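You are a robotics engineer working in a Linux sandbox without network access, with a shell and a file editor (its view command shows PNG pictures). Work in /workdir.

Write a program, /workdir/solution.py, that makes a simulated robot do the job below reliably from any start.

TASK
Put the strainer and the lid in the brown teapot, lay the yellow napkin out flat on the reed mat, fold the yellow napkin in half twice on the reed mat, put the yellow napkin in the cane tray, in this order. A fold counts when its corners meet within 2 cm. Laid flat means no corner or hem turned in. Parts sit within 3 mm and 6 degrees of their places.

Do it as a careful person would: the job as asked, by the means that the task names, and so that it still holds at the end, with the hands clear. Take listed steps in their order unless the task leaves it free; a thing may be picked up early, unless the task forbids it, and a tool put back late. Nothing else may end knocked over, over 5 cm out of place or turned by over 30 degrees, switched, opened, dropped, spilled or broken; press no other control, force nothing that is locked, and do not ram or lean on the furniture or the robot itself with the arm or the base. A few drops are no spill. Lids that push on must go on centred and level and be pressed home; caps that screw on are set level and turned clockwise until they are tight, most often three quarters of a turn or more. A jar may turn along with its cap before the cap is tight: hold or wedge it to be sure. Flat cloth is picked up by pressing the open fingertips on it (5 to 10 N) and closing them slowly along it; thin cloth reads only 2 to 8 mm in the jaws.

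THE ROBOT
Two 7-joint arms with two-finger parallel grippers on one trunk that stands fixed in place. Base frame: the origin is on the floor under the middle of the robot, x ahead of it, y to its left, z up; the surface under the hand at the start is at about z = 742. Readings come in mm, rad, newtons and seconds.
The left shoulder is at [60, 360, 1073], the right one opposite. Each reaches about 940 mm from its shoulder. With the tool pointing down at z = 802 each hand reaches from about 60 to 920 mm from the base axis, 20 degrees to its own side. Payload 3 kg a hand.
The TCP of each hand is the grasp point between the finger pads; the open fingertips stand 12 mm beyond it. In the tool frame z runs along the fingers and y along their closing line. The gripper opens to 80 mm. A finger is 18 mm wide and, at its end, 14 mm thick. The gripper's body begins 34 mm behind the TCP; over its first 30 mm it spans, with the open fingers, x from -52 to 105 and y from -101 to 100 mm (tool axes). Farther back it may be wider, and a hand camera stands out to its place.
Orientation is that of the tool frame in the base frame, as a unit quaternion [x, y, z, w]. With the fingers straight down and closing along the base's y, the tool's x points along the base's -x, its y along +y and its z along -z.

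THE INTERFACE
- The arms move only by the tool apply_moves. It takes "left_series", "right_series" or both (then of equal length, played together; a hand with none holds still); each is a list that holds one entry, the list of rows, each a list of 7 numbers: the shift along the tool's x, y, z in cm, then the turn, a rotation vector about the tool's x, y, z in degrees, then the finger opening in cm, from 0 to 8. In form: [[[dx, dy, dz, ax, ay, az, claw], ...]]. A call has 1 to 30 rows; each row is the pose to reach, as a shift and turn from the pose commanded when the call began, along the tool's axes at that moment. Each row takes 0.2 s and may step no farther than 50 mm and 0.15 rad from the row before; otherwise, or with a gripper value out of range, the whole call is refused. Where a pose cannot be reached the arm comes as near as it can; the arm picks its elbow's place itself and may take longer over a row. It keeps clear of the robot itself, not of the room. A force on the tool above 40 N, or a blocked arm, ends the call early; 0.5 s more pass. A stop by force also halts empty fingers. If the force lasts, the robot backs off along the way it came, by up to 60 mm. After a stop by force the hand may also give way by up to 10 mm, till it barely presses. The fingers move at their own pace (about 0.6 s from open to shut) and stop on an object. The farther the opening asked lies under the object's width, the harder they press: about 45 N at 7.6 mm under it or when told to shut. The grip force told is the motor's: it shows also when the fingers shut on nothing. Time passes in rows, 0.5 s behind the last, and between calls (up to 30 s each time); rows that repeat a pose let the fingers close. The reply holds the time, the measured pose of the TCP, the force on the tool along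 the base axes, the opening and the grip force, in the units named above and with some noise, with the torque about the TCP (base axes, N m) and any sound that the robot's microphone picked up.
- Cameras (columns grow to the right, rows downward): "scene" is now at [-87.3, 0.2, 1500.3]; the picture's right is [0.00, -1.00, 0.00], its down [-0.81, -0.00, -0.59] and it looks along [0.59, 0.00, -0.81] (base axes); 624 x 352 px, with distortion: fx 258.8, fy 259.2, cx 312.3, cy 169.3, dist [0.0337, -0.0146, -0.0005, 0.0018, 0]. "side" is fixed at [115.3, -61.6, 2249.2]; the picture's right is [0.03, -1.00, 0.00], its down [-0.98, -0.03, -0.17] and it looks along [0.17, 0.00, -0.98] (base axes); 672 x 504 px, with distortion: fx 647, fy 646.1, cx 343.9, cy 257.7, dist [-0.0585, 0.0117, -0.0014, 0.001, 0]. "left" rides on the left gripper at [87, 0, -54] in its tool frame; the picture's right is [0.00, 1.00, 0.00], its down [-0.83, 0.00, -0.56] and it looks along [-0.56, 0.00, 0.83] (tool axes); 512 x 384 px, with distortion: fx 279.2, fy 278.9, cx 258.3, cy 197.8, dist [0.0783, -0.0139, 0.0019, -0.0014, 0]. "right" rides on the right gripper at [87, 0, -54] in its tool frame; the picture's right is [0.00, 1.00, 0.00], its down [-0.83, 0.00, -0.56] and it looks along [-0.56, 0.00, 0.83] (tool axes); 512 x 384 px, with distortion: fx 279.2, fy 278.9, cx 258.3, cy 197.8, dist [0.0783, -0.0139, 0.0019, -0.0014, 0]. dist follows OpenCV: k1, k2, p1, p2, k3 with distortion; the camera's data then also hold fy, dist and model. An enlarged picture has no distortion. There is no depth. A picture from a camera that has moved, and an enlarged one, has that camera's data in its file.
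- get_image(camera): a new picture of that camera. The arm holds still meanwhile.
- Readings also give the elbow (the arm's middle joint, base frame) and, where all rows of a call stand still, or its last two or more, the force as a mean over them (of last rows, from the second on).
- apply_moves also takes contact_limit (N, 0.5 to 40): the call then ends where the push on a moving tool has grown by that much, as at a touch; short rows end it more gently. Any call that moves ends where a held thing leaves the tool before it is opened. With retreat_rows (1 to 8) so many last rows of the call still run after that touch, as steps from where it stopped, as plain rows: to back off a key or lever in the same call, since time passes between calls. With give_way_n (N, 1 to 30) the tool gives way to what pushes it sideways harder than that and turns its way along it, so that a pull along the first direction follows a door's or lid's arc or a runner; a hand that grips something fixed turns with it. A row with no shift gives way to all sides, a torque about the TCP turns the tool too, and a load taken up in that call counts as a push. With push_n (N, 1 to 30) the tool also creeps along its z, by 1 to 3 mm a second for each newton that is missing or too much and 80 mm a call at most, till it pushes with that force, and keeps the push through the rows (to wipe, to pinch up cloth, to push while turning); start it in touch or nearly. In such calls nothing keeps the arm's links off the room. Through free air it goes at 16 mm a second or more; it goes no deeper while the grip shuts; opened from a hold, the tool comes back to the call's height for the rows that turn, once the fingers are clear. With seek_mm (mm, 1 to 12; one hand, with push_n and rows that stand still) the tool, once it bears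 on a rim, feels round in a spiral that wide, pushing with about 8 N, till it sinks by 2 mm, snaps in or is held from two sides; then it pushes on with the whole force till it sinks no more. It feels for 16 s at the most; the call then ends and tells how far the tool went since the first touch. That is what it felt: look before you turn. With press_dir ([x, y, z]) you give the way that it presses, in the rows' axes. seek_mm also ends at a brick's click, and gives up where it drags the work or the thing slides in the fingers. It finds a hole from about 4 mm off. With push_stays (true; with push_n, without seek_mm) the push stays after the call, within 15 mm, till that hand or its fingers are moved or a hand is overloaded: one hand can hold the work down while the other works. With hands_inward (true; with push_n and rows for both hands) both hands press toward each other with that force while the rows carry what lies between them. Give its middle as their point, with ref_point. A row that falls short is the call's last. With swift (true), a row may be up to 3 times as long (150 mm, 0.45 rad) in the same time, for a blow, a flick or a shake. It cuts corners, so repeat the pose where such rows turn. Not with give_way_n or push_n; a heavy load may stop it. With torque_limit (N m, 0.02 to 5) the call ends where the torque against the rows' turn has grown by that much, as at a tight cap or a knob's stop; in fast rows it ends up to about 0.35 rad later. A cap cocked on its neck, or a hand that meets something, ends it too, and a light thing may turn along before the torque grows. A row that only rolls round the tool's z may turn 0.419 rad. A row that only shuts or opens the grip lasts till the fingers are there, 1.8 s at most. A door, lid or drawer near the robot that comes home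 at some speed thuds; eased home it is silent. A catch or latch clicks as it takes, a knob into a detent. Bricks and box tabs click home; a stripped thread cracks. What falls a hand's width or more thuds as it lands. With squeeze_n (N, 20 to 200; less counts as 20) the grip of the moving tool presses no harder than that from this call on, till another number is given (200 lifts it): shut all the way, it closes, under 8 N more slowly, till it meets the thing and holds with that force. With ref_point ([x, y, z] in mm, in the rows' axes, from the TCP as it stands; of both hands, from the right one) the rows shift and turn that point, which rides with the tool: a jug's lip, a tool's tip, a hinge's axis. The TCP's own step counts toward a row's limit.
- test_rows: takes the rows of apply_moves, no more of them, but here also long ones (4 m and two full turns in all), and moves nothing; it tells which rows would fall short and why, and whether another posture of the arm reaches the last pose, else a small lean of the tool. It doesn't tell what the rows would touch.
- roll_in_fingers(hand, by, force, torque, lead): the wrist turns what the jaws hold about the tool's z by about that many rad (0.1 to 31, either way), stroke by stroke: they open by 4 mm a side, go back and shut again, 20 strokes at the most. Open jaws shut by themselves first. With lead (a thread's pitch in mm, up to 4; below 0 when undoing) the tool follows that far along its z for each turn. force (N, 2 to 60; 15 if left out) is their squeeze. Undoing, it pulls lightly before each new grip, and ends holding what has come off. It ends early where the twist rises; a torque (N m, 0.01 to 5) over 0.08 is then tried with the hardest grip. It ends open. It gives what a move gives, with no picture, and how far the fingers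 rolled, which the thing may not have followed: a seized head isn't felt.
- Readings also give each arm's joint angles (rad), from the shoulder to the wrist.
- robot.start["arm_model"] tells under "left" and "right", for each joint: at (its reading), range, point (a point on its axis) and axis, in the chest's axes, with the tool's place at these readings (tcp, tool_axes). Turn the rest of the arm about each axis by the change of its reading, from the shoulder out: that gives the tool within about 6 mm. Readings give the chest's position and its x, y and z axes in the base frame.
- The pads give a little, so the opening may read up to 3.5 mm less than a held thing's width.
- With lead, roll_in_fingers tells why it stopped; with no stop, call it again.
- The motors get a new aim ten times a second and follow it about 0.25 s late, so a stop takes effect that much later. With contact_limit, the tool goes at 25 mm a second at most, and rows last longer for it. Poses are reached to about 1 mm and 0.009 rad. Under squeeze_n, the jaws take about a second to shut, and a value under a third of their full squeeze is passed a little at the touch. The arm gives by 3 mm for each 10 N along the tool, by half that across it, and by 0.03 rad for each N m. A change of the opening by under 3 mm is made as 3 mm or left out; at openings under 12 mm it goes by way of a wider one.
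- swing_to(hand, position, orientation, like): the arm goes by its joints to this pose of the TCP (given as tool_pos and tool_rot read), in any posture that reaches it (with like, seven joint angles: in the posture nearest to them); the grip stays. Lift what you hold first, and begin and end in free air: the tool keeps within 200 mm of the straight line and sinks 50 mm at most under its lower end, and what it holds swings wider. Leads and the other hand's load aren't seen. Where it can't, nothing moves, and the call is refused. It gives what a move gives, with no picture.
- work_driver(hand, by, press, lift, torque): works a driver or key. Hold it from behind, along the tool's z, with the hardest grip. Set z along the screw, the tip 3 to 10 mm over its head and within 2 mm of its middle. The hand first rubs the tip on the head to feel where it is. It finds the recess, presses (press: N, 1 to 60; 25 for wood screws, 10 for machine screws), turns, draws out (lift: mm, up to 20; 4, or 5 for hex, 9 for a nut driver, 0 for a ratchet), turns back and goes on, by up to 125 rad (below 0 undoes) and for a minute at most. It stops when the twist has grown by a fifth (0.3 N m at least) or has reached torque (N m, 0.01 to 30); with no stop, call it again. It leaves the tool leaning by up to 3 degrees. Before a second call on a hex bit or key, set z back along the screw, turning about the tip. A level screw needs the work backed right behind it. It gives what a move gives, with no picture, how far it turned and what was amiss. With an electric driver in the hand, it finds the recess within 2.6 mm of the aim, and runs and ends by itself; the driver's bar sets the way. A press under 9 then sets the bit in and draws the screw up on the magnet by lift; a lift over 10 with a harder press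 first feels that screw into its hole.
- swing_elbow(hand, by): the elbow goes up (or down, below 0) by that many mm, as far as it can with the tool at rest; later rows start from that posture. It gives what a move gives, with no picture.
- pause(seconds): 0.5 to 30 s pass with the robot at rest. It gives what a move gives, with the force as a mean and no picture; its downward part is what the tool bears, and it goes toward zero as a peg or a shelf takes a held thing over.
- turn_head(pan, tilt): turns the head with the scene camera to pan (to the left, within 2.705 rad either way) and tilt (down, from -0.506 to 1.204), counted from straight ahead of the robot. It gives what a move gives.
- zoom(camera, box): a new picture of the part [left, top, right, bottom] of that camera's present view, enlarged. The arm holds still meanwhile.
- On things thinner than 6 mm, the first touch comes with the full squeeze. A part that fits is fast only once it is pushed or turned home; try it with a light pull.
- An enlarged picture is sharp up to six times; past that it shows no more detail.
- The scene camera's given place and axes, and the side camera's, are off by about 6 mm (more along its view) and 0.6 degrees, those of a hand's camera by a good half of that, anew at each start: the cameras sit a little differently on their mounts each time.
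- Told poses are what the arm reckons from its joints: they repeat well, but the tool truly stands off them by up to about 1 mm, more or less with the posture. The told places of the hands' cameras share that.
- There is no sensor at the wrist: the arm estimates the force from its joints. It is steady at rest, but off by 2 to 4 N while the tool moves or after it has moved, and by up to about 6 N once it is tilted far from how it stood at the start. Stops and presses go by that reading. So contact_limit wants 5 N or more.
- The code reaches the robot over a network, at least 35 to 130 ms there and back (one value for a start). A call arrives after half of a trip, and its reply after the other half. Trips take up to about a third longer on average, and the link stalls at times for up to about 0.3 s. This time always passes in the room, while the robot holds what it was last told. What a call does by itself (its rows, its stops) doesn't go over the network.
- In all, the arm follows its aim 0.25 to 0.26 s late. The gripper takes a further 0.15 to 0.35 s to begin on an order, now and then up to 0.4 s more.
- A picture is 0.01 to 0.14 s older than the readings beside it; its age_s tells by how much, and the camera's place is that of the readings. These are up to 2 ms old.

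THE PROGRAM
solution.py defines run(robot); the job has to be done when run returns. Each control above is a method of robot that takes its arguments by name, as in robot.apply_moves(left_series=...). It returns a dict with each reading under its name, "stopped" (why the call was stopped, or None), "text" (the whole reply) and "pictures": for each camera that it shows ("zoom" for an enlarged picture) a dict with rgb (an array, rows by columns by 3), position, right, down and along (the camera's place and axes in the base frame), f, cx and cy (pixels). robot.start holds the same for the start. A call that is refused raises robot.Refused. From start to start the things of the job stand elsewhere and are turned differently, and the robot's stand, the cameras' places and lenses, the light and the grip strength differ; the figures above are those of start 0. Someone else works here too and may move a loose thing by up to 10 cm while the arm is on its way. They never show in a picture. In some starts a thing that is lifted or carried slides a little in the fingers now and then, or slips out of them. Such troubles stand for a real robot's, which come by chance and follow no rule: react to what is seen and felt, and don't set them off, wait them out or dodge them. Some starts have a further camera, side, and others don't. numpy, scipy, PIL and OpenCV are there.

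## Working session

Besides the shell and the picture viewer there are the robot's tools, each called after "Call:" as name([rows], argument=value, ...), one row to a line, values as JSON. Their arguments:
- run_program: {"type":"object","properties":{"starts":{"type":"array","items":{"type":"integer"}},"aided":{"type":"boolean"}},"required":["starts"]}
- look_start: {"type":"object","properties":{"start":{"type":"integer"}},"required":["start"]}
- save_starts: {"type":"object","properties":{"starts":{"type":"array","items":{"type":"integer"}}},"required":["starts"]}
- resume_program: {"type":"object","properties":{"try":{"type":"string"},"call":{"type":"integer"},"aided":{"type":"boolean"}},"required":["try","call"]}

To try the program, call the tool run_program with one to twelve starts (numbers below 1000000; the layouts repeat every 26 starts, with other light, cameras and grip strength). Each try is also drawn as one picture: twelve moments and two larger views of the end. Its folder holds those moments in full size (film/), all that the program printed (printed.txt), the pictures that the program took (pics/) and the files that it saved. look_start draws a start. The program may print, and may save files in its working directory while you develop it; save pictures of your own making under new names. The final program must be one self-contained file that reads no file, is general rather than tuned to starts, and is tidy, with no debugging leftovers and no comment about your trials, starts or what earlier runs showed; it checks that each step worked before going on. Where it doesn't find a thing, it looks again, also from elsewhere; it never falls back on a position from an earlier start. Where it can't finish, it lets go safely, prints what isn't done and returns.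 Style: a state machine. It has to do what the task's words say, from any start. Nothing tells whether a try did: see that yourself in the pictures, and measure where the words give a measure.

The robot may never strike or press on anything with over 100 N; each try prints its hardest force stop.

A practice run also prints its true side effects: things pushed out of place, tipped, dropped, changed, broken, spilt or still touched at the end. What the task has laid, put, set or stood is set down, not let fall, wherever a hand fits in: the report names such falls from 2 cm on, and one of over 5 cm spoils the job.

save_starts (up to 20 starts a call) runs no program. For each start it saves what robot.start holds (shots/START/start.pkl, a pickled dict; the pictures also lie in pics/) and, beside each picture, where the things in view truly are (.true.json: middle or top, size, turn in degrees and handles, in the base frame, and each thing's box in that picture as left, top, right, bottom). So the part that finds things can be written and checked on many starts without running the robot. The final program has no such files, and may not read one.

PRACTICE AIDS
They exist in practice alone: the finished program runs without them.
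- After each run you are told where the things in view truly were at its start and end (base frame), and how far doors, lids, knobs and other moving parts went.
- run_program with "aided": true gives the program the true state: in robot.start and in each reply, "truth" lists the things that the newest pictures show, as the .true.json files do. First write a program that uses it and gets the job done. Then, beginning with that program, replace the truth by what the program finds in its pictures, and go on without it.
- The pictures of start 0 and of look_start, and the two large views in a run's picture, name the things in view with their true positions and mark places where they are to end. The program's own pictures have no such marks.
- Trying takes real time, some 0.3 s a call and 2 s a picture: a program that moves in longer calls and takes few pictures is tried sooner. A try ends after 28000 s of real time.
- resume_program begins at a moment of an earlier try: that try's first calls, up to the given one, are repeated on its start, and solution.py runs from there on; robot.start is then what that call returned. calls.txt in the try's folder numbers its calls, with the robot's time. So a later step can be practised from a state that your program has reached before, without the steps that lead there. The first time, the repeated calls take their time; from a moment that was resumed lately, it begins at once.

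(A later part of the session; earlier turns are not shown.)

```bash
cd /workdir; cat dev/p_teapot.py dev/p_shapes.py; cat dev/d_trace.py; cat tools/mk.sh
```

```text
# ---------------------------------------------------------------- the strainer and the lid

class TeapotStates:
    """The left hand fetches a part to the mat, the right hand seats it in the teapot."""

    LOW_CARRY = 16.0

    def find_part(self):
        self.count("finding the " + self.part.name, 10)
        for place in self.table.places(self.spot):
            view = self.eyes.view(self.eyes.go_over(at(place, MAT_Z)))
            self.spot = find_round(view, self.part.look, place, 330, self.table.floor, self.table.pot)
            if self.spot is not None:
                self.note_clutter(view, place)
                return self.pick_part
        raise Stuck(f"the {self.part.name} was not found standing on the table")

    def note_clutter(self, view, place):
        """Notes what a carried part has to keep clear of, as (point, room, height)."""
        napkin = self.table.napkin_in(view, place, 380, 2.0)
        lid = find_round(view, LID.look, place, 330, self.table.floor, self.table.pot) if self.part is STRAINER else None
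        if napkin.found:
            self.napkin_at = napkin.middle
            self.clutter["napkin"] = [(point, 45.0, 65.0) for point in napkin.edge[::15]]
        if lid is not None:
            self.clutter["lid"] = [(lid[:2], 85.0, LID.height)]

    def lift_over(self, points):
        """How high a part has to be carried along these points."""
        heights = [height for things in self.clutter.values() for point, room, height in things
                   if np.linalg.norm(points - point, axis=1).min() < room]
        return self.LOW_CARRY + max(heights + [TRAY_RIM_Z - TABLE_Z] * int(self.table.in_tray(points, 35).any()), default=0.0)

    def grasp_point(self, spot, rotation):
        return spot + (self.part.grip - 6) * UP - 6 * rotation[:, 2] + 6 * rotation[2, 0] * rotation[:, 0]

    def choose_hand(self):
        """The right hand, held as the teapot needs it, if it reaches the part so; else the left."""
        rotation = self.arms.leaned("right", at(self.table.pot, 840), tool(90))
        if self.arms.spare("right", self.grasp_point(self.spot, rotation), rotation) > 0:
            return "right", rotation
        bearing = self.arms.bearing("left", self.spot)
        options = [tool(bearing)] + [tool(bearing - 180, -tilt) for tilt in range(4, 49, 2)]
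        return "left", next((r for r in options if self.arms.spare("left", self.grasp_point(self.spot, r), r) > -6), options[-1])

    def pick_part(self):
        self.count("gripping the " + self.part.name, 14)
        arms, part = self.arms, self.part
        self.hand, rotation = hand, _ = self.choose_hand()
        hover, back = self.grasp_point(self.spot, rotation) - 75 * rotation[:, 2], -rotation[:, 2]
        above = at(hover, max(hover[2], SAFE_HEIGHT))
        arms.travel({hand: To(above, arms.leaned(hand, above, rotation), part.claw),
                     other(hand): self.eyes.parked(other(hand), self.spot)})
        arms.move({hand: [To(hover, rotation)]}, rest=1)
        seen = self.see_part(hand, 75)
        if seen is None:
            return self.find_part
        moved, self.spot = dist(seen, self.spot), seen
        if moved > 25:
            return self.pick_part
        grasp = self.grasp_point(seen, rotation)
        grasp += at(unit(back[:2]), 0) * np.clip(-arms.spare(hand, grasp, rotation) - 18, 0, 14)
        arms.move({hand: [To(grasp + 30 * back, step=25)]})
        arrived = arms.move({hand: [To(grasp, step=5)]}, contact_limit=7)
        still = self.see_part(hand, 45, least=0.26)
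        if arrived and still is not None and dist(still, seen) < 8:
            offset = seen - arms.pose(hand)[0]
            self.foot = offset - rotation[:, 1] * (offset @ rotation[:, 1])
            arms.move({hand: [To(claw=0.0), To()]}, squeeze_n=25)
            if self.holds_part():
                return self.seat_part if hand == "right" else self.set_part_on_mat
        self.let_part_go()
        return self.pick_part

    def on_pot(self, spot):
        return dist(spot[:2], self.table.pot) < 30

    def see_part(self, hand, half, **options):
        view = self.eyes.close_up(hand, self.spot + self.part.look.height * UP, half)
        if self.on_pot(self.spot):
            return self.lid_on_pot(view)
        return find_round(view, self.part.look, self.spot, half, self.table.floor, self.table.pot, **options)

    def lid_on_pot(self, view):
        """The foot of the lid on the teapot, by its knob or else by its rim."""
        found = (find_round(view, look, self.table.pot, 25, lambda _: LID.seat, least=least) for look, least in ((KNOB, 0.6), (SEATED_LID, 0.35)))
        return next((foot for foot in found if foot is not None), None)

    def holds_part(self):
        return abs(self.arms.opening(self.hand) - self.part.width) < 3

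    def let_part_go(self):
        position, rotation = self.arms.aim[self.hand]
        self.arms.move({self.hand: [To(claw=self.part.claw), To(), To(position - 70 * rotation[:, 2], step=25)]}, squeeze_n=200)

    def carry(self, *feet, step=28.0, **options):
        """Takes the part's foot through these points. True if it is still in the fingers."""
        self.arms.move({self.hand: [To(foot - self.foot, step=step) for foot in feet]}, **options)
        self.spot = self.arms.pose(self.hand)[0] + self.foot
        return self.holds_part()

    def part_slipped(self):
        self.arms.move({self.hand: [To(self.arms.shifted(self.hand, 50 * UP), step=25)]}, squeeze_n=200)
        return self.check_seat if dist(self.spot[:2], self.table.pot) < 90 else self.find_part

    def set_part_on_mat(self):
        """Puts the part down where both hands reach it."""
        def way(goal):
            return np.linspace(start[:2], goal, 25)

        start = self.spot
        goals = [self.table.mat + (x, y) for x in range(-150, 151, 30) for y in range(-60, 151, 30)]
        goal = min(goals, key=lambda g: dist(g, (590, -20)) + 3 * self.lift_over(way(g)) + 30 * self.lift_over(g[None]))
        height = TABLE_Z + self.lift_over(way(goal))
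        if not (self.carry(at(start[:2] + 5 * unit(goal - start[:2]), height), step=12)
                and self.carry(at(goal, height), at(goal, MAT_Z + 13))
                and self.carry(at(goal, MAT_Z - 5), step=4, contact_limit=5)):
            return self.part_slipped
        self.let_part_go()
        self.spot = at(goal, MAT_Z)
        return self.pick_part

    def seat_part(self):
        """Carries the part low to the teapot, looks at its mouth, and lowers the part until it bears."""
        part, table = self.part, self.table
        start, over = self.spot, (825.0 if part is STRAINER else STRAINER.seat + STRAINER.height) + 20
        gate = table.pot + unit(start[:2] - table.pot) * min(210, dist(start[:2], table.pot))
        low = max(TABLE_Z + self.lift_over(np.linspace(start[:2], gate, 25)), start[2] + self.LOW_CARRY)
        if not (self.carry(at(start, low), step=12) and self.carry(at(gate, low), at(gate, over))):
            return self.part_slipped
        for _ in range(2):
            if not self.carry(at(table.pot + (0, 50), over), rest=1):
                return self.part_slipped
            pot = table.pot_in(self.eyes.close_up("right", at(table.pot, over - 22), 60), table.pot, 60)
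            if pot is None:
                break
            table.pot = pot
            if not self.carry(at(pot, over - 2), step=20):
                return self.part_slipped
            self.arms.settle("right")
            aim = self.arms.aim["right"][0] + self.foot
            if not self.carry(at(aim, part.seat - 6), step=5, contact_limit=6):
                return self.part_slipped
            if -4 < self.spot[2] - part.seat < (20 if part is STRAINER else 4.5):
                self.let_part_go()
                return self.check_seat
            if not self.carry(at(aim, over), step=12):
                return self.part_slipped
        return self.put_part_back if self.carry(at(table.pot + (0, 210), over)) else self.part_slipped

    def put_part_back(self):
        following = self.set_part_on_mat()
        self.table.find_tray()
        return following

    def check_seat(self):
        table = self.table
        view = self.eyes.close_up(self.eyes.go_over(at(table.pot, 840), "right", 90, 170), at(table.pot, 840), 70)
        ring = find_round(view, STRAINER.look, table.pot, 70, lambda _: STRAINER.seat)
        if self.part is STRAINER and ring is not None:
            table.pot, self.part = ring[:2], LID
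            self.spot = None
            self.clutter.pop("lid", None)
            self.done("put the strainer in the teapot")
            return self.find_part
        lid = self.lid_on_pot(view) if self.part is LID and ring is None else None
        if lid is None:
            return self.find_part
        if dist(lid[:2], table.pot) > 2.6:
            self.spot = lid
            return self.pick_part
        self.done("put the lid on the teapot")
        return self.spread


# ---------------------------------------------------------------- seeing rigid things

# A level edge: points about its middle, their outward normals, and a shade that rises across it.
Shape = namedtuple("Shape", "points normals shade")


def blueness(rgb):
    return (rgb[..., 2] - rgb[..., 0]) / (rgb.mean() + 10)


def brightness(rgb):
    return np.sqrt(rgb.mean(-1) / (rgb.mean() + 10))


def darkness(rgb):
    return -3 * brightness(rgb)


def not_brown(rgb):
    light = np.log(rgb + 8)
    return 2 * (light[..., 1] - light[..., 0])


def circle(radius, shade):
    normals = along(np.arange(0, 360, 4.0)).T
    return Shape(radius * normals, normals, shade)


def rectangle(size, shade):
    normals = along(np.repeat([0, 90, 180, 270], 40)).T
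    slide = np.tile(np.linspace(-0.85, 0.85, 40), 4)[:, None] * normals[:, ::-1]
    return Shape((normals + slide) * size / 2, normals, shade)


def turned(shape, yaw):
    rotation = turn(UP, yaw)[:2, :2]
    return Shape(shape.points @ rotation.T, shape.normals @ rotation.T, shape.shade)


def match(plan, shape):
    """For each place in the plan, the share of the shape's edge that is seen when it is put there."""
    slope = np.array(np.gradient(cv2.GaussianBlur(shape.shade(plan.rgb), (0, 0), 1.0)))
    slope *= cv2.erode(plan.seen.astype(np.uint8), np.ones((5, 5))) / (np.linalg.norm(slope, axis=0) + 0.04)
    cells = np.round(shape.points / plan.scale).astype(int)
    half = np.abs(cells).max()
    kernels = np.zeros((2, 2 * half + 1, 2 * half + 1), np.float32)
    for kernel, part in zip(kernels, shape.normals.T):
        np.add.at(kernel, tuple((cells + half).T), part / len(cells))
    return sum(cv2.filter2D(s, -1, k, borderType=cv2.BORDER_CONSTANT) for s, k in zip(slope, kernels))


def best_place(plan, score):
    return plan.points(np.unravel_index(score.argmax(), score.shape)[::-1]), float(score.max())


def edge_pixels(view, shape, middle, reach):
    """Where the shade rises most within reach of each point of the shape: the pixels and whose they are."""
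    steps = np.linspace(-reach, reach, 41)
    probes = middle[:2] + shape.points[:, None] + steps[:, None] * shape.normals[:, None]
    uv = view.pixels(np.dstack([probes, np.full(probes.shape[:2], middle[2])])).astype(np.float32)
    rise = gaussian_filter1d(cv2.remap(shape.shade(view.rgb), uv[..., 0], uv[..., 1], cv2.INTER_LINEAR), 2.0, order=1)
    rise *= ((uv > 1) & (uv < view.size - 2)).all((1, 2))[:, None]
    top = rise.max(1)
    index = np.flatnonzero((top > 0.3 * np.percentile(top, 85)) & (top > 0) & (np.abs(rise.argmax(1) - 20) < 18))
    weight = np.maximum(rise[index] - 0.7 * top[index, None], 0) * (np.abs(np.arange(41) - rise[index].argmax(1)[:, None]) < 7)
    return (uv[index] * weight[..., None]).sum(1) / weight.sum(1)[:, None], index


def edge_misses(view, pixels, shape, index, middle):
    return ((view.on_plane(pixels, middle[2]) - middle[:2] - shape.points[index]) * shape.normals[index]).sum(1)


def fit_circle(view, shape, middle, give):
    """The circle's middle, its height free by about give mm, and the share of its edge that fits."""
    guess = middle = np.array(middle, float)
    for reach in (5.0, 2.5):
        pixels, index = edge_pixels(view, shape, middle, reach)
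        if len(index) < 12:
            return middle, 0.0
        fit = least_squares(lambda m: np.r_[edge_misses(view, pixels, shape, index, m), (m[2] - guess[2]) / give],
                            middle, loss="cauchy", f_scale=0.5)
        middle = fit.x
    return middle, float((np.abs(fit.fun[:-1]) < 0.8).sum() / len(shape.points))


def find_rectangle(view, shape, near, half, yaws):
    """The middle and yaw of the rectangle, and the share of its edge that is seen."""
    plan = Plan(view, near, half, near[2], 5.0)
    (middle, share), yaw = max(((best_place(plan, match(plan, turned(shape, yaw))), yaw) for yaw in yaws),
                               key=lambda found: found[0][1])
    return at(middle, near[2]), yaw, share


def calibrate(views, shape, middle, yaw):
    """Fits the mat's place and the mounting errors of both hand cameras to the mat's edges in all views."""
    likely = np.r_[np.tile([2.5, 2.5, 4.5, 0.22, 0.22, 0.22], 2), np.full(3 * len(views), 0.6)]

    def mounts(x):
        return {"left": x[3:9], "right": x[9:15]}

    def corrected(x):
        return [view.remounted(mounts(x)[hand] + np.r_[sway, 0, 0, 0])
                for (hand, view), sway in zip(views, x[15:].reshape(-1, 3))]

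    def misses(x):
        return np.concatenate([edge_misses(view, pixels, turned(shape, x[2]), index, at(x, middle[2])) / 1.5
                               for view, (pixels, index) in zip(corrected(x), edges) if len(index)])

    x = np.r_[middle[:2], yaw, np.zeros(len(likely))]
    for reach in (22.0, 7.0):
        edges = [edge_pixels(view, turned(shape, x[2]), at(x, middle[2]), reach) for view in corrected(x)]
        x = least_squares(lambda v: np.r_[np.arctan(misses(v)), v[3:] / likely], x).x
    return x[:2], mounts(x), float(np.mean(np.abs(misses(x)) < 0.7))


# ======== development only
import os, time, pickle, re, json, traceback
np.set_printoptions(precision=1, suppress=True, linewidth=200)
T0=time.time(); LOG=open('log.txt','a'); START=int((re.findall(r'start(\d+)',os.getcwd()) or [0])[-1])
TRUTH={}; NCALL=[0]; NOW=[0.]; STATE=['']; JOB=[None]; HOOK={}
def log(*a): print(f'[{NCALL[0]} {NOW[0]:.0f}s {time.time()-T0:.0f}]',*a,file=LOG,flush=True)
def note_truth(r):
    for t in r.get('truth',[]): TRUTH[t['name']]=t
def cloth():
    n=TRUTH.get('yellow napkin')
    if not n: return ''
    C=np.array(n['own_corners']); D=np.linalg.norm(C[:,None]-C,axis=-1)
    return f"open {n['lies_open']} near {np.sort(D,1)[:,1].max():.0f} all {D.max():.0f} {C.astype(int).tolist()}"
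def parts(): return [(k[-6:],TRUTH[k]['centre'],TRUTH[k]['tilt']) for k in ('teapot strainer','brown teapot lid','brown teapot') if k in TRUTH]
def hands(): 
    a=JOB[0].arms; return ' '.join(f"{h[0].upper()}{a.pose(h)[0]} F{a.force(h)} o{a.opening(h)} g{a.grip(h)}" for h in HANDS)
class Spy:
    def __init__(s,robot): s.r=robot; s.start=robot.start; s.Refused=robot.Refused; note_truth(robot.start)
    def __getattr__(s,name):
        def f(**a):
            NCALL[0]+=1
            try: r=getattr(s.r,name)(**a)
            except s.Refused as e: log('   REFUSED',name,str(e)[:200]); raise
            note_truth(r); NOW[0]=r.get('t',NOW[0])
            if name=='apply_moves' and HOOK.get('text'): log(r['text'][:1500])
            if name=='swing_to': log('   SWING',a['hand'],'like' in a)
            if r.get('stopped'): log('   STOP',r['stopped'][:90],[r.get(h+'_opening') for h in HANDS])
            if name in('apply_moves','test_rows') and ('short' in r['text'] or 'sound' in r['text']): log('   TEXT' if name!='test_rows' else '   TEST',[l[:170] for l in r['text'].split('\n') if 'short' in l or 'sound' in l])
            if name=='apply_moves' and ('push_n' in a or 'contact_limit' in a): log('   moved',{k:v for k,v in a.items() if k in('push_n','contact_limit')},*[f"{h[0].upper()}{np.array(r[h+'_tool_pos'])} F{np.array(r[h+'_ft_force'])} o{r[h+'_opening']}" for h in HANDS if h+'_series' in a])
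            return r
        return f
def wrap_method(cls,name,after):
    old=getattr(cls,name)
    def new(self,*a,**k):
        r=old(self,*a,**k); after(self,r,*a,**k); return r
    new.__name__=name; setattr(cls,name,new)
def _moved(s,r,ways,*a,**k):
    off={h:(round(dist(s.pose(h)[0],s.aim[h][0]),1),round(float(Rotation.from_matrix(s.aim[h][1].T@s.pose(h)[1]).magnitude()),3)) for h in ways}
    if not r or any(a>3.5 and s.pose(h)[0][2]>775 or b>.03 for h,(a,b) in off.items()): log('   move',r,off)
wrap_method(Arms,'move',_moved)
def keep(tag,view,**more):
    t=JOB[0].table
    pickle.dump(dict(view={**view.__dict__,'rgb':view.rgb.astype(np.float16)},truth=dict(TRUTH),state=STATE[0],mat=t.mat,tray=t.tray,tray_yaw=t.tray_yaw,pot=t.pot,**more),open(f'v{NCALL[0]:04d}_{STATE[0]}_{tag}.pkl','wb'))
LAST=[None]
def _seen(s,r,cam,*a): LAST[0]=(r,cam); (STATE[0] in('survey','find_part','pick_part','seat_part','check_seat','fold_once','fold_again','stow') and keep(cam,r))
wrap_method(Eyes,'view',_seen); wrap_method(Eyes,'close_up',_seen)
def quadlog(o):
    if o.area<7e4: return ''
    q=np.array([f.point for f in o.flaws()[::2]]); return 'L'+str(np.r_[np.linalg.norm(np.roll(q,-1,0)-q,axis=1),dist(q[0],q[2]),dist(q[1],q[3])].round().astype(int))
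def _napkin(s,o):
    keep('napkin',LAST[0][0],hand=LAST[0][1],c=o.middle,did=HOOK.get('did',''),held=s.held,creases=list(s.creases)); b=o.box()
    log('NAPKIN after',HOOK.get('did',''),'area',round(o.area/841),'box',np.linalg.norm(b[1:],axis=1),'flaws',np.array([f.size for f in o.flaws()]) if o.area>7e4 else '',cloth(),quadlog(o))
wrap_method(ClothWork,'see_napkin',_napkin)
def _closer(s,o):
    if STATE[0] in('check_fold','check_stowed'):
        h=LAST[0][1]; keep('close',s.eyes.close_up(h,at(o.middle,MAT_Z),175 if len(s.creases)==1 else 115),hand=h,c=o.middle,did=HOOK.get('did',''),creases=list(s.creases))
wrap_method(ClothWork,'see_napkin',_closer)
wrap_method(ClothWork,'pinch',lambda s,r,g: log('   pinch',r,[(x.spot,round(x.yaw),x.tilt,int(x.out.any())) for x in g.values()],[s.arms.opening(h) for h in g]))
wrap_method(ClothWork,'press',lambda s,r,g: log('   press',[(round(float(r[h]-s.touch(g[h])[2]),1),float(s.arms.force(h)[2])) for h in g]))
wrap_method(ClothWork,'slide',lambda s,r,*a,**k: log('   slide',r,*a))
wrap_method(ClothWork,'lift',lambda s,r,w,**k: log('   lift',r,[(s.arms.opening(h),s.arms.grip(h)) for h in w],cloth() if STATE[0][:4] in('fold','stow') else ''))
def C4(): return np.array(TRUTH['yellow napkin']['own_corners'],float)
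def stage(tag): log('   STAGE',tag,json.dumps(dict(C=C4().tolist(),L=JOB[0].arms.pose('left')[0].tolist(),R=JOB[0].arms.pose('right')[0].tolist(),o=[JOB[0].arms.opening(h) for h in HANDS])))
def zkeep(j,tag,w=120):
    for h in HANDS:
        r=j.arms.call('zoom',camera=h,box=[256-w,max(384-int(w*1.5),0),256+w,384]); keep(tag+'_'+h,View(r['pictures']['zoom'],j.eyes.gains[h]).remounted(j.eyes.errors[h]),pose=j.arms.pose(h))
def _over(s,stops):
    stage('grip')
    r=s.arms.move(s.joined(stops),rest=1); stage('arc7'); return r
if HOOK.get('split',True): FoldStates.carry_over=_over
def _letgo(s,edge,hands):
    stage('down')
    for k,stops in enumerate(s.laying_stops(edge)): s.arms.move(s.joined(stops,hands),lead=True); k or stage('open')
EdgeWork.lay_edge=_letgo
wrap_method(EdgeWork,'layer_left',lambda s,r,e,h: log('   left',h,r,s.arms.opening(h),json.dumps([np.round(e.pair.middle+SIDE[h]*e.pair.span/2*along(e.pair.angle),1).tolist(),np.round(e.outward,3).tolist()])))
_fold=FoldStates.fold
def _fold2(s,quad): log('   QUAD',json.dumps(np.round(quad,1).tolist())); stage('start'); return _fold(s,quad)
FoldStates.fold=_fold2
wrap_method(FoldStates,'stow',lambda s,r: stage('stowed'))
wrap_method(EdgeWork,'take_edge',lambda s,r,*a: len(s.creases)==2 and stage('scooped'))
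wrap_method(FoldStates,'fold',lambda s,r,*a: (stage('done'),log('   fold',r.__name__,s.napkin_at,s.creases)))
wrap_method(TeapotStates,'see_part',lambda s,r,*a,**k: log('   see',r,parts()[int(s.part is LID):][:1]))
wrap_method(Table,'pot_in',lambda s,r,*a: log('   pot',r,parts()))
wrap_method(Table,'find_mat',lambda s,r: log('   mat',s.mat,TRUTH.get('reed mat',{}).get('top'),s.eyes.errors['left'],s.eyes.errors['right']))
wrap_method(Table,'find_tray',lambda s,r: log('   tray',s.tray,s.tray_yaw,TRUTH.get('cane tray',{}).get('centre')))
wrap_method(Outline,'gap',lambda s,r,*a: log('   gap',round(r,1),np.linalg.norm(s.box()[1:],axis=1)))
MEMO=('chance','tries','steps_done','spot','foot','hand','clutter','napkin_at','held','stalls','widest','misses','quad','cures','creases')
def memo(j): return dict(job={k:getattr(j,k) for k in MEMO},lid=j.part is LID,table={k:getattr(j.table,k) for k in('mat','tray','pot','tray_yaw')},eyes=dict(errors=j.eyes.errors,gains=j.eyes.gains,mount=j.eyes.mount,lens={h:v.__dict__ for h,v in j.eyes.lens.items()}),start={k:j.arms.robot.start[k] for k in('arm_model','chest position','pictures')},claw=j.arms.claw,aim=j.arms.aim,truth=dict(TRUTH))
def drive(j,state,limit):
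    JOB[0]=j; prev=''
    try:
        while state and NOW[0]<limit and state.__name__!=HOOK.get('until'):
            STATE[0]=n=state.__name__
            if n in('spread','check_fold','find_part','check_stowed'): pickle.dump(memo(j),open(f'memo{NCALL[0]:04d}_{n}.pkl','wb'))
            if n in('drag','lay','comb','iron','tauten','turn_round','fold_once','fold_again','turn_strip','draw_near','stow','knead') or n=='centre' and prev!='comb': HOOK['did']=n+(str(j.worst) if n in('comb','iron') else '')
            log('STATE',n,*(parts() if n in('check_seat','part_slipped') or n=='spread' and 'did' not in HOOK else []))
            state=state(); prev=n
            if state is None and HOOK.get('again'): log('DONE',cloth()); j.tries.clear(); state=j.start_over
    except Stuck as e: log('STUCK',e); print('Stuck',e)
    except Exception: log('CRASH',traceback.format_exc()); print(traceback.format_exc())
    j.withdraw(); log('END',j.steps_done,cloth()); print('steps',j.steps_done,'t',NOW[0])
def revive(robot,path):
    m=pickle.load(open(path,'rb')); r=robot.pause(seconds=0.5); robot.start={**r,**m['start']}; TRUTH.update(m['truth']); j=Job(robot)
    for k,v in m['job'].items(): setattr(j,k,v)
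    for k,v in m['table'].items(): setattr(j.table,k,v)
    j.part=LID if m['lid'] else STRAINER; j.eyes.errors=m['eyes']['errors']; j.eyes.gains=m['eyes']['gains']; j.eyes.mount=m['eyes']['mount'];  JOB[0]=j; return j
def run(robot):
    j=Job(Spy(robot)); drive(j,j.survey,LIMIT)
#!/bin/bash
# mk.sh            clean build;   mk.sh LIMIT [extra.py]   development build
cd /workdir/dev; cat p_head.py p_core.py p_shapes.py p_outline.py p_eyes.py p_teapot.py p_cloth.py p_fold.py p_job.py > ../solution.py
if [ -n "$1" ]; then cat d_trace.py >> ../solution.py; echo "LIMIT=$1" >> ../solution.py; fi
if [ -n "$2" ]; then cat $2 >> ../solution.py; fi
python3 -m py_compile ../solution.py && wc -l ../solution.py
```

```bash
cd /workdir; ls | head -50; ls runs 2>/dev/null | tail -20; cat tools/seq.py tools/stages.py tools/common.py
```

```text
__pycache__
dev
dev_bak_0800
dev_old
pics
runs
shots
solution.py
start0
tools
072_start137
073_start137
074_start137
075_start137
076_start137
077_start137
078_start137
079_start137
080_start165
080_start166
080_start167
080_start168
080_start169
080_start170
080_start171
080_start172
080_start173
080_start174
080_start175
080_start176
import sys,glob,re
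for f in sorted(glob.glob(f'/workdir/runs/{sys.argv[1]}*/log.txt')):
    out=[]
    for l in open(f):
        m=re.search(r'\[(\d+) (\d+)s.*NAPKIN after (\S*) area (\d+).*flaws (\[.*?\])? open (\S+) near (\d+) all (\d+)',l)
        if m:
            d=m[3]; x=f"{d}:{m[6][1:] if m[6][0]=='0' else m[6]}"
            if m[5]: x+='/'+str(int(max(map(float,m[5][1:-1].split()))))
            if d[:4] in('fold','stow'): x+=f"({m[7] if d=='fold_once' else m[8]})@{m[2]}"
            if not out or out[-1].split('@')[0]!=x.split('@')[0]: out.append(x)
        elif 'STUCK' in l or 'CRASH' in l: out.append(l.strip()[:70])
        elif 'pinch False' in l: out.append('MISS')
        elif 'slide False' in l: out.append('noslide')
        elif 'part_slipped' in l: out.append('slip')
        elif ' DONE ' in l: out.append('DONE')
        elif 'STOP' in l and 'as much as' not in l and 'held thing' not in l: out.append('STOP')
        elif ' END ' in l: out.append('END'+l.split('END')[1][:2]+' t='+l.split()[1])
    print(f.split('/')[-2][4:],' '.join(out)); print()
import sys,glob,re,json,numpy as np
np.set_printoptions(precision=0,suppress=True,linewidth=220)
def folds(f):
    cur=None; var=''
    for l in open(f):
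        if 'VARIANT' in l: var=l.split('VARIANT')[1].strip()
        if 'STATE fold_' in l: cur=dict(kind=l.split()[-1],var=var,st={})
        elif cur is not None and ' QUAD ' in l: cur['Q']=np.array(json.loads(l.split('QUAD')[1]))
        elif cur is not None and ' STAGE ' in l:
            m=re.search(r'STAGE (\S+) (.*)',l); cur['st'][m[1]]={k:np.array(v) for k,v in json.loads(m[2]).items()}
            if m[1]=='done':
                if 'grip' in cur['st']: yield cur
                cur=None
def i(v): return '('+','.join(f'{x:.0f}' for x in v)+')'
if __name__=='__main__':
  for kind in('fold_once','fold_again'):
    print(kind)
    for f in sorted(glob.glob(f'/workdir/runs/{sys.argv[1]}*/log.txt')):
        for c in folds(f):
            if c['kind']!=kind: continue
            Q=c['Q']; d=(Q[1:3].mean(0)-Q[[0,3]].mean(0)); d/=np.linalg.norm(d); s=np.array([-d[1],d[0]]); M=np.array([[*d,0],[*s,0],[0,0,1]])
            S=c['st']; C0=S['start']['C']; last=[k for k in S if k.startswith('arc')][-1]
            out=[f.split('start')[1].split('/')[0].rjust(3),'V'+c['var'],'o',str(S['grip']['o'].tolist())]
            if kind=='fold_once':
                idx=[np.linalg.norm(C0[:,:2]-q,axis=1).argmin() for q in Q]
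                out+=['len',i([np.linalg.norm(C0[idx[a]]-C0[idx[b]]) for a,b in((0,1),(3,2),(0,3),(1,2))])]
                for a,b,h in((0,1,'R'),(3,2,'L')):
                    a,b=idx[a],idx[b]
                    out+=['|',h,'tip',i(M@(S['grip']['C'][a]-S['grip'][h])),'drag',i((M@(S[last]['C'][b]-C0[b]))[:2]),'sw',i((M@(S['done']['C'][b]-S[last]['C'][b]))[:2]),'err',i(M@(S['done']['C'][a]-S['done']['C'][b]))]
            else:
                o=np.argsort(C0[:,:2]@d); src,dst=o[:2],o[2:]; h='R' if (C0[src,:2].mean(0)-Q.mean(0))@s<0 else 'L'
                out+=[h,'pre',i(M@(C0[src[0]]-C0[src[1]])),i(M@(C0[dst[0]]-C0[dst[1]])),'tips',*[i(M@(S['grip']['C'][a]-S['grip'][h])) for a in src],'drag',*[i((M@(S[last]['C'][b]-C0[b]))[:2]) for b in dst],'end',*[i(M@(S['done']['C'][a]-S['done']['C'][dst].mean(0))) for a in (*src,dst[0])]]
            print(*out)
import sys, glob, pickle, numpy as np, cv2, re
def load(*parts):
    ns={}; exec(compile(''.join(open(f'/workdir/dev/{p}.py').read() for p in parts),'parts','exec'),ns); return ns
def mkview(ns,d):
    v=ns['View'].__new__(ns['View']); v.__dict__.update(d); v.rgb=v.rgb.astype(np.float32); return v
def sheet(ims,cols,out='/tmp/m.png',w=None):
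    if w: ims=[cv2.resize(i,(w,int(w*i.shape[0]/i.shape[1])),interpolation=cv2.INTER_AREA) for i in ims]
    H=max(i.shape[0] for i in ims); W=max(i.shape[1] for i in ims); o=[]
    for i in ims:
        if i.ndim==2: i=np.dstack([i]*3)
        c=np.zeros((H,W,3),np.uint8); c[:i.shape[0],:i.shape[1]]=i; o.append(c)
    while len(o)%cols: o.append(o[0]*0)
    cv2.imwrite(out,np.vstack([np.hstack(o[k:k+cols]) for k in range(0,len(o),cols)]))
np.set_printoptions(precision=2, suppress=True, linewidth=200)
def allns(): return load('p_head','p_core','p_shapes','p_outline','p_eyes','p_teapot','p_cloth','p_fold','p_job')
def C(T,n): t=T[n]; return np.array(t.get('centre') or t['top'],float)
def bgr(rgb): return np.clip(rgb[:,:,::-1],0,255).astype(np.uint8).copy()
def label(im,t,y=14): cv2.putText(im,t,(2,y),0,.45,(0,0,0),3); cv2.putText(im,t,(2,y),0,.45,(255,255,255),1); return im
def ld(ns,f): d=pickle.load(open(f,'rb')); d['v']=mkview(ns,d['view']); return d
```

```bash
cd /workdir; grep -n "" runs/080_start172/log.txt | awk -F'[][ ]' '{print}' | sed -n '/\[2[12][0-9] /,/\[31[0-9] /p' | cut -c1-260 | grep -v STAGE | head -120
```

```text
151:[210 399s 1097] NAPKIN after iron3 area 101 box [296.1 299.6] flaws [-9.9 -8.8 -3.6  1.4 -6.9 -6.7 -3.1 -6. ] open 0.97 near 292 all 415 [[360, -171, 743], [653, -176, 744], [663, 113, 752], [374, 121, 743]] L[295 292 296 296 418 416]
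152:[210 399s 1097] STATE smooth
153:[210 399s 1097] STATE fold_once
154:[210 399s 1097]    QUAD [[362.4, -169.8], [657.4, -178.5], [670.2, 113.6], [374.3, 125.9]]
156:[214 408s 1118]    left left False 2.0 [[373.7, 111.9], [-0.999, 0.036]]
157:[215 408s 1119]    left right False 2.0 [[363.0, -155.8], [-0.999, 0.036]]
158:[216 410s 1126]    lift True [(2.0, 16.6), (2.0, 22.9)] open 0.88 near 253 all 387 [[398, -172, 762], [649, -176, 744], [661, 112, 752], [409, 116, 771]]
164:[219 425s 1184]    fold check_fold [589.9 -29.8] [array([-1.,  0.])]
165:[219 425s 1184] STATE check_fold
166:[221 429s 1191] NAPKIN after fold_once area 52 box [151.5 307.1] flaws  open 0.49 near 11 all 286 [[654, -176, 757], [655, -174, 746], [666, 110, 750], [666, 108, 759]] 
167:[222 429s 1192]    gap 5.9 [151.5 307.1]
168:[222 429s 1192]    gap 3.9 [151.5 307.1]
169:[222 429s 1192] STATE turn_strip
170:[226 440s 1226]    slide True [591.9 -32.1] 87.42022900366094 [-77.2  -9.6] -54.420229003660936
171:[226 440s 1226] STATE check_fold
172:[228 444s 1232] NAPKIN after turn_strip area 52 box [150.7 306.9] flaws  open 0.49 near 12 all 291 [[435, -178, 757], [439, -178, 746], [676, -15, 750], [674, -17, 759]] 
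173:[229 444s 1233]    gap 7.2 [150.7 306.9]
174:[229 444s 1233]    gap 4.8 [150.7 306.9]
175:[229 444s 1233] STATE fold_again
176:[229 444s 1233]    QUAD [[434.5, -179.5], [682.2, -16.9], [605.4, 106.4], [350.3, -67.2]]
178:[230 444s 1238]    TEST ['left hand would fall short: row 13 (row 13: the arm would meet the other arm; short by 46.0 mm and 0.0 rad; another posture of the arm reaches the last pose)']
179:[231 444s 1241]    TEST ['left hand would fall short: row 13 (row 13: the arm would meet the other arm; short by 37.0 mm and 0.0 rad; another posture of the arm reaches the last pose)']
180:[233 451s 1254]    TEXT ['left hand out of reach, approached as far as the arm can: row 23 (row 23: the arm would meet the other arm; short by 22.0 mm and 0.0 rad)']
181:[233 451s 1254]    move False {'left': (0.0, 0.0), 'right': (0.0, 0.0)}
183:[233 451s 1254]    fold check_fold [518.2 -37.9] [array([-0.6,  0.8])]
184:[233 451s 1254] STATE check_fold
185:[235 459s 1263]    SWING right True
186:[236 459s 1265] NAPKIN after fold_again area 52 box [151.1 306.4] flaws  open 0.49 near 12 all 291 [[435, -178, 757], [439, -178, 746], [676, -15, 750], [674, -17, 759]] 
187:[237 459s 1266]    gap 7.8 [151.1 306.4]
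188:[237 459s 1266]    gap 4.9 [151.1 306.4]
189:[237 459s 1266] STATE fold_again
190:[237 459s 1266]    QUAD [[434.3, -179.3], [681.9, -16.8], [605.0, 106.4], [350.3, -67.3]]
192:[240 468s 1289]    STOP stopped in row 8 (right hand): the force on the tool passed its limit at 40 N (the reading [31.2, 30.2]
193:[240 468s 1289]    move False {'left': (0.0, 0.0), 'right': (0.0, 0.0)}
195:[242 471s 1300]    fold check_fold [ 406.4 -109.7] [array([-0.6,  0.8])]
196:[242 471s 1300] STATE check_fold
197:[246 479s 1313] NAPKIN after fold_again area 52 box [151.9 302.1] flaws  open 0.5 near 13 all 288 [[435, -182, 756], [436, -181, 743], [671, -17, 750], [669, -17, 759]] 
198:[247 479s 1315]    gap 4.4 [151.9 302.1]
199:[247 479s 1315]    gap 3.9 [151.9 302.1]
200:[247 479s 1315] STATE fold_again
201:[247 479s 1315]    QUAD [[436.4, -184.5], [676.3, -16.8], [596.4, 104.6], [348.2, -70.0]]
203:[250 488s 1334]    STOP stopped in row 8 (right hand): the force on the tool passed its limit at 40 N (the reading [31.0, 32.0]
204:[250 488s 1334]    move False {'left': (0.0, 0.0), 'right': (0.0, 0.0)}
206:[252 491s 1346]    fold check_fold [ 404.5 -113.8] [array([-0.6,  0.8])]
207:[252 491s 1346] STATE check_fold
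208:[253 494s 1354]    TEXT ["left hand out of reach, approached as far as the arm can: row 6 (row 6: the arm can't take that pose from this posture; short by 29.0 mm and 0.035 rad)"]
209:[253 494s 1354]    move False {'right': (0.0, 0.0), 'left': (0.0, 0.0)}
210:[258 506s 1371]    SWING right True
211:[259 506s 1372] NAPKIN after fold_again area 51 box [152.2 299.4] flaws  open 0.49 near 18 all 283 [[428, -189, 759], [434, -184, 743], [661, -29, 749], [658, -29, 759]] 
212:[260 506s 1373]    gap 2.7 [152.2 299.4]
213:[260 506s 1373]    gap 3.9 [152.2 299.4]
214:[260 506s 1373] STATE fold_again
215:[260 506s 1373]    QUAD [[434.3, -189.3], [665.2, -29.1], [586.2, 93.1], [343.2, -82.0]]
217:[264 518s 1404]    left right False 2.5 [[425.2, -178.6], [-0.816, -0.578]]
218:[265 520s 1413]    lift True [(1.5, 34.9), (2.5, 35.2)] open 0.41 near 35 all 242 [[459, -162, 795], [474, -156, 764], [656, -28, 750], [652, -27, 759]]
224:[268 539s 1496]    fold check_fold [566.4  -9.9] [array([-0.6,  0.8]), array([-0.8, -0.6])]
225:[268 539s 1496] STATE check_fold
226:[269 541s 1499]    TEXT ['left hand out of reach, approached as far as the arm can: row 7 (row 7: joint 6, 7 at its end (1 is at the shoulder); short by 11.0 mm and 0.052 rad)']
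227:[269 541s 1499]    move False {'left': (0.0, 0.0), 'right': (0.0, 0.0)}
228:[271 545s 1503]    TEXT ['left hand out of reach, approached as far as the arm can: row 1 (row 1: joint 6, 7 at its end (1 is at the shoulder); short by 21.0 mm and 0.017 rad)']
229:[271 545s 1503]    move False {'left': (0.0, 0.0)}
230:[272 550s 1509]    SWING left False
231:[273 550s 1510] NAPKIN after fold_again area 27 box [152.8 155.9] flaws  open 0.26 near 17 all 23 [[667, -18, 755], [654, -29, 759], [665, -19, 745], [667, -13, 748]] 
232:[274 550s 1511]    gap 20.0 [152.8 155.9]
233:[276 555s 1517]    SWING left True
234:[277 555s 1519]    pot None [('rainer', [568.0, -423.0, 808.0], 0), ('ot lid', [568.0, -422.0, 846.0], 0), ('teapot', [569.0, -421.0, 785.0], 0)]
235:[277 555s 1519]    tray [ 445.9 -419.7] 0 [447.0, -420.0, 751.0]
236:[277 555s 1519] STATE stow
237:[281 571s 1566]    lift True [(7.8, 26.7)] open 0.23 near 18 all 23 [[684, -3, 755], [671, -15, 759], [681, -5, 745], [683, 1, 748]]
240:[284 581s 1631] STATE check_stowed
241:[286 584s 1636] NAPKIN after stow area 26 box [149.3 156.5] flaws  open 0.25 near 16 all 24 [[463, -342, 758], [463, -358, 761], [460, -341, 750], [456, -336, 753]] 
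242:[287 584s 1637]    gap 23.5 [149.3 156.5]
243:[287 584s 1637] STATE start_over
244:[287 584s 1637] STATE spread
245:[289 585s 1641] NAPKIN after stow area 26 box [149.6 156.3] flaws  open 0.25 near 16 all 24 [[463, -342, 758], [463, -358, 761], [460, -341, 750], [456, -336, 753]] 
246:[289 585s 1641] STATE choose_hanging
247:[289 585s 1641] STATE drag
248:[292 594s 1656]    press [(0.4, 8.6)]
249:[295 598s 1680]    move True {'left': (3.7, 0.005)}
250:[295 598s 1680]    lift True [(2.2, 34.9)] 
251:[295 598s 1680]    pinch True [(array([ 335.9, -365.2]), 225, 0, 0)] [2.2]
252:[296 599s 1689]    TEXT ['left hand out of reach, approached as far as the arm can: row 5 (row 5: the arm would meet the other arm; short by 6.0 mm and 0.0 rad)']
253:[296 599s 1689]    move False {'left': (0.0, 0.0)}
254:[298 603s 1707] STATE spread
255:[300 609s 1718] NAPKIN after drag area 16 box [115.  180.5] flaws  open 0.16 near 23 all 40 [[376, -285, 772], [372, -305, 762], [351, -278, 783], [349, -287, 762]] 
256:[300 609s 1718] STATE choose_hanging
257:[300 609s 1718] STATE drag
258:[301 617s 1731]    STOP stopped in row 26 (left hand): the arm was blocked (arm near the other arm); the commanded [43.8, 80.0]
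259:[301 617s 1731]    TEXT ['left hand out of reach, approached as far as the arm can: row 25 (row 25: the arm would meet the other arm; short by 11.0 mm and 0.035 rad)']
260:[301 617s 1731]    move False {'left': (0.0, 0.0), 'right': (0.0, 0.0)}
261:[302 618s 1733]    move True {'right': (4.0, 0.005)}
262:[303 619s 1735]    TEXT ['left hand out of reach, approached as far as the arm can: row 2 (row 2: the arm would meet the other arm; short by 7.0 mm and 0.017 rad)']
263:[303 619s 1735]    move False {'left': (0.0, 0.0)}
264:[304 619s 1735]    REFUSED swing_to it found no way there; nothing moved
265:[305 620s 1737]    TEXT ['left hand out of reach, approached as far as the arm can: row 1 (row 1: the arm would meet the other arm; short by 37.0 mm and 0.122 rad)']
266:[305 620s 1737]    move False {'left': (0.0, 0.0)}
267:[305 620s 1737]    pinch False [(array([ 295.7, -413.5]), 147, -12, 0)] [43.8]
268:[305 620s 1737] STATE spread
269:[307 630s 1751]    SWING left True
270:[308 630s 1753] NAPKIN after drag area 16 box [115.  178.7] flaws  open 0.16 near 23 all 40 [[376, -285, 772], [372, -305, 762], [351, -278, 783], [349, -287, 762]] 
271:[308 630s 1753] STATE choose_hanging
272:[308 630s 1753] STATE drag
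273:[309 638s 1765]    TEXT ['left hand out of reach, approached as far as the arm can: row 25 (row 25: the arm would meet the other arm; short by 40.0 mm and 0.14 rad)', 'right hand out of reach, approached as far as the arm can: row 25 (row 25: the arm would
274:[309 638s 1765]    move False {'left': (0.0, 0.0), 'right': (0.0, 0.0)}
275:[310 638s 1765]    REFUSED swing_to it found no way there; nothing moved
```

```bash
cd /workdir; for s in 165 176 175; do echo == $s; sed -n '/STATE fold_again/,$p' runs/080_start$s/log.txt | cut -c1-230 | grep -v "STAGE\|QUAD\|  pot \|  tray " | head -70; done
```

```text
== 165
[177 338s 739] STATE fold_again
[181 348s 768]    left right False 3.2 [[520.3, -220.1], [-0.832, -0.554]]
[182 350s 779]    lift True [(3.2, 13.5), (3.2, 28.8)] open 0.44 near 12 all 247 [[569, -210, 769], [567, -207, 763], [769, -68, 743], [765, -66, 754]]
[185 366s 856]    fold check_fold [673.5 -49.9] [array([-0.5,  0.8]), array([-0.8, -0.6])]
[185 366s 856] STATE check_fold
[187 371s 864] NAPKIN after fold_again area 27 box [153.4 157.2] flaws  open 0.26 near 17 all 24 [[775, -74, 756], [760, -81, 760], [769, -67, 743], [771, -64, 747]] 
[188 371s 865]    gap 19.4 [153.4 157.2]
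[190 375s 870] STATE stow
[193 388s 902]    STOP stopped in row 22 (right hand): the held thing left the tool; the commanded pose is now th [79.6, 12.8]
[193 388s 902]    move False {'right': (0.0, 0.0)}
[195 390s 911] STATE check_fold
[197 394s 917] NAPKIN after stow area 25 box [149.1 157.4] flaws  open 0.25 near 17 all 23 [[784, -74, 756], [769, -80, 760], [778, -67, 743], [780, -64, 747]] 
[198 394s 918]    gap 17.3 [149.1 157.4]
[200 398s 923] STATE stow
[204 414s 978]    lift True [(4.0, 28.6)] open 0.2 near 16 all 23 [[795, -69, 758], [780, -74, 760], [790, -62, 743], [792, -59, 748]]
[207 425s 1035] STATE check_stowed
[209 428s 1042] NAPKIN after stow area 26 box [157.1 157.8] flaws  open 0.26 near 14 all 38 [[577, -380, 762], [573, -391, 763], [563, -358, 748], [566, -371, 753]] 
[210 428s 1044]    gap 35.2 [157.1 157.8]
[210 428s 1044] STATE start_over
[210 428s 1044] STATE spread
[212 429s 1046] NAPKIN after stow area 26 box [157.4 157.6] flaws  open 0.26 near 14 all 38 [[577, -380, 762], [573, -391, 763], [563, -358, 748], [566, -371, 753]] 
[212 429s 1046] STATE choose_hanging
[212 429s 1046] STATE drag
[215 435s 1058]    press [(0.8, 8.2)]
[218 439s 1079]    lift True [(2.4, 28.9)] 
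[218 439s 1079]    pinch True [(array([ 442.3, -388.8]), 48, 0, 0)] [2.4]
[222 448s 1126] STATE spread
[224 454s 1134]    SWING left True
[225 454s 1135] NAPKIN after drag area 27 box [152.4 173.3] flaws  open 0.27 near 35 all 47 [[658, 134, 756], [629, 116, 759], [648, 89, 746], [650, 135, 747]] 
[225 454s 1135] STATE choose_hanging
[225 454s 1135] STATE drag
[228 461s 1149]    press [(1.4, 7.9)]
[231 464s 1171]    lift True [(2.0, 28.9)] 
[231 464s 1171]    pinch True [(array([483.1, 148. ]), 264, 0, 0)] [2.0]
[235 474s 1223] STATE spread
[237 481s 1235] NAPKIN after drag area 30 box [174.5 209.8] flaws  open 0.29 near 114 all 115 [[604, 89, 742], [608, 71, 776], [500, 41, 751], [610, 70, 750]] 
[237 481s 1235] STATE choose_hanging
[237 481s 1235] STATE drag
[240 486s 1245]    press [(0.1, 5.0)]
[243 490s 1259]    lift True [(8.8, 26.8)] 
[243 490s 1259]    pinch True [(array([506.1,  63.3]), 340, 0, 0)] [8.8]
[247 502s 1301] STATE spread
[249 508s 1311] NAPKIN after drag area 41 box [165.3 371. ] flaws  open 0.41 near 208 all 382 [[559, -150, 743], [652, -6, 743], [553, 232, 741], [509, 29, 748]] 
[249 508s 1311] STATE choose_hanging
[250 508s 1312] STATE lay
[252 514s 1321]    press [(0.4, 5.0), (-0.6, 1.6)]
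[255 518s 1336]    lift True [(2.8, 5.5), (2.0, 29.4)] 
[255 518s 1336]    pinch True [(array([605.6, 147.1]), -81, 14, 0), (array([627.5,  10.6]), 54, 14, 1)] [2.8, 2.0]
[257 525s 1378]    press [(-0.1, 3.8), (-0.5, 3.6)]
[258 528s 1387] STATE spread
[260 533s 1393] NAPKIN after lay area 63 box [257.1 293.5] flaws  open 0.61 near 268 all 316 [[418, -119, 753], [713, -127, 743], [620, 124, 743], [459, 36, 743]] 
[260 533s 1393] STATE choose_hanging
[261 533s 1403]    TEST ['left hand would fall short: row 15 (row 15: the arm would meet the other arm; short by 84.0 mm and 0.0 rad; another posture of the arm reaches the last pose)', 'right hand would fall short: row 12, 13, 14
[262 533s 1403] STATE lay
[264 539s 1413]    press [(0.0, 4.5), (-0.2, 5.0)]
[267 545s 1437]    lift True [(2.0, 28.7), (2.0, 29.0)] 
[267 545s 1437]    pinch True [(array([ 690.9, -104.6]), -136, -6, 1), (array([ 437.5, -100.2]), -46, 0, 1)] [2.0, 2.0]
[270 554s 1472]    press [(1.0, 5.7), (-0.5, 4.5)]
[271 556s 1477] STATE spread
[273 561s 1484]    SWING left True
[274 561s 1485] NAPKIN after lay area 95 box [292.5 294. ] flaws [-5.8 -1.9 -2.1 -7.1  2.4  1.9 -3.1 -5.9] open 0.91 near 273 all 401 [[699, -168, 744], [704, 112, 744], [432, 131, 743], [427, -154, 743]] L[282 283 287 290 397 410
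[274 561s 1485] STATE smooth
[274 561s 1485] STATE iron
[277 568s 1494]    press [(0.0, 2.5), (-0.4, 5.0)]
[278 571s 1503] STATE spread
[280 577s 1513] NAPKIN after iron4 area 96 box [292.3 293.9] flaws [-5.6 -3.9 -2.4 -7.3  0.4  3.2 -2.6 -5.9] open 0.92 near 276 all 401 [[699, -168, 744], [708, 117, 745], [432, 131, 743], [427, -154, 743]] L[282 286 289 290 402 4
[280 577s 1513] STATE smooth
[280 577s 1513] STATE iron
[283 582s 1523]    press [(0.2, 4.6), (-0.5, 4.8)]
[284 586s 1533] STATE spread
== 176
[143 289s 720] STATE fold_again
[147 301s 759]    left right False 8.7 [[429.4, -228.4], [-0.838, -0.545]]
[148 304s 769]    lift True [(1.7, 21.2), (7.8, 30.7)] open 0.45 near 19 all 256 [[679, -67, 746], [470, -210, 781], [470, -211, 762], [681, -74, 746]]
[150 314s 811]    fold check_fold [519.  -99.9] [array([-0.6,  0.8])]
[150 314s 811] STATE check_fold
[152 323s 823]    SWING left True
[153 323s 824] NAPKIN after fold_again area 51 box [150.1 298.6] flaws  open 0.5 near 9 all 292 [[681, -64, 746], [446, -235, 750], [441, -230, 744], [683, -71, 746]] 
[154 323s 825]    gap 6.1 [150.1 298.6]
[154 323s 825]    gap 7.0 [150.1 298.6]
[154 323s 825] STATE fold_again
[158 335s 857]    left right False 2.8 [[440.1, -226.0], [-0.82, -0.572]]
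[159 337s 867]    lift True [(2.2, 42.4), (2.5, 42.2)] open 0.42 near 8 all 239 [[674, -62, 746], [485, -206, 774], [481, -200, 770], [676, -69, 746]]
[162 352s 933]    fold check_fold [585.2 -53.2] [array([-0.6,  0.8]), array([-0.8, -0.6])]
[162 352s 933] STATE check_fold
[164 359s 945]    SWING left True
[165 359s 946] NAPKIN after fold_again area 26 box [149.5 152.5] flaws  open 0.25 near 7 all 13 [[674, -66, 744], [682, -71, 753], [675, -70, 755], [676, -73, 744]] 
[166 359s 948]    gap 3.1 [149.5 152.5]
[168 366s 957]    SWING right True
[169 366s 958] STATE stow
[172 380s 996]    STOP stopped in row 22 (right hand): the held thing left the tool; the commanded pose is now th [80.1, 12.0]
[172 380s 996]    move False {'right': (0.0, 0.0)}
[174 383s 1009] STATE check_fold
[176 389s 1016]    SWING right True
[177 389s 1018] NAPKIN after stow area 24 box [149.6 151.6] flaws  open 0.24 near 8 all 13 [[687, -61, 744], [694, -66, 753], [687, -64, 755], [687, -69, 743]] 
[178 389s 1019]    gap 4.4 [149.6 151.6]
[180 393s 1025] STATE stow
[184 409s 1081]    lift True [(3.6, 41.7)] open 0.2 near 9 all 15 [[699, -51, 745], [701, -57, 754], [692, -59, 756], [699, -59, 744]]
[187 421s 1173] STATE check_stowed
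[189 424s 1179] NAPKIN after stow area 25 box [146.7 152.1] flaws  open 0.24 near 10 all 17 [[460, -464, 750], [466, -467, 757], [463, -476, 758], [462, -461, 750]] 
[190 424s 1180]    gap 12.5 [146.7 152.1]
[191 427s 1183] END 5 open 0.24 near 10 all 17 [[460, -464, 750], [466, -467, 757], [463, -476, 758], [462, -461, 750]]
== 175
[270 551s 1235] STATE fold_again
[274 563s 1269]    left right False 8.4 [[420.1, -222.8], [-0.842, -0.539]]
[275 566s 1277]    lift True [(2.2, 18.0), (2.4, 24.4)] open 0.44 near 19 all 249 [[670, -74, 743], [664, -67, 757], [464, -205, 790], [460, -200, 772]]
[278 585s 1358]    fold check_fold [578.6 -53.1] [array([-0.6,  0.8]), array([-0.8, -0.5])]
[278 585s 1358] STATE check_fold
[280 592s 1370]    SWING left True
[281 592s 1371] NAPKIN after fold_again area 27 box [153.7 156.9] flaws  open 0.27 near 9 all 12 [[674, -67, 743], [673, -64, 748], [681, -70, 746], [675, -71, 754]] 
[282 592s 1372]    gap 3.3 [153.7 156.9]
[284 596s 1377] STATE stow
[288 612s 1422]    lift True [(2.6, 24.3)] open 0.23 near 9 all 11 [[684, -65, 743], [683, -62, 748], [691, -69, 746], [682, -70, 753]]
[291 623s 1483] STATE check_stowed
[293 625s 1488] NAPKIN after stow area 26 box [148.  157.1] flaws  open 0.26 near 16 all 18 [[460, -344, 746], [458, -344, 753], [466, -342, 752], [465, -358, 757]] 
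[294 625s 1489]    gap 13.6 [148.  157.1]
[295 628s 1492] END 5 open 0.26 near 16 all 18 [[460, -344, 746], [458, -344, 753], [466, -342, 752], [465, -358, 757]]
```

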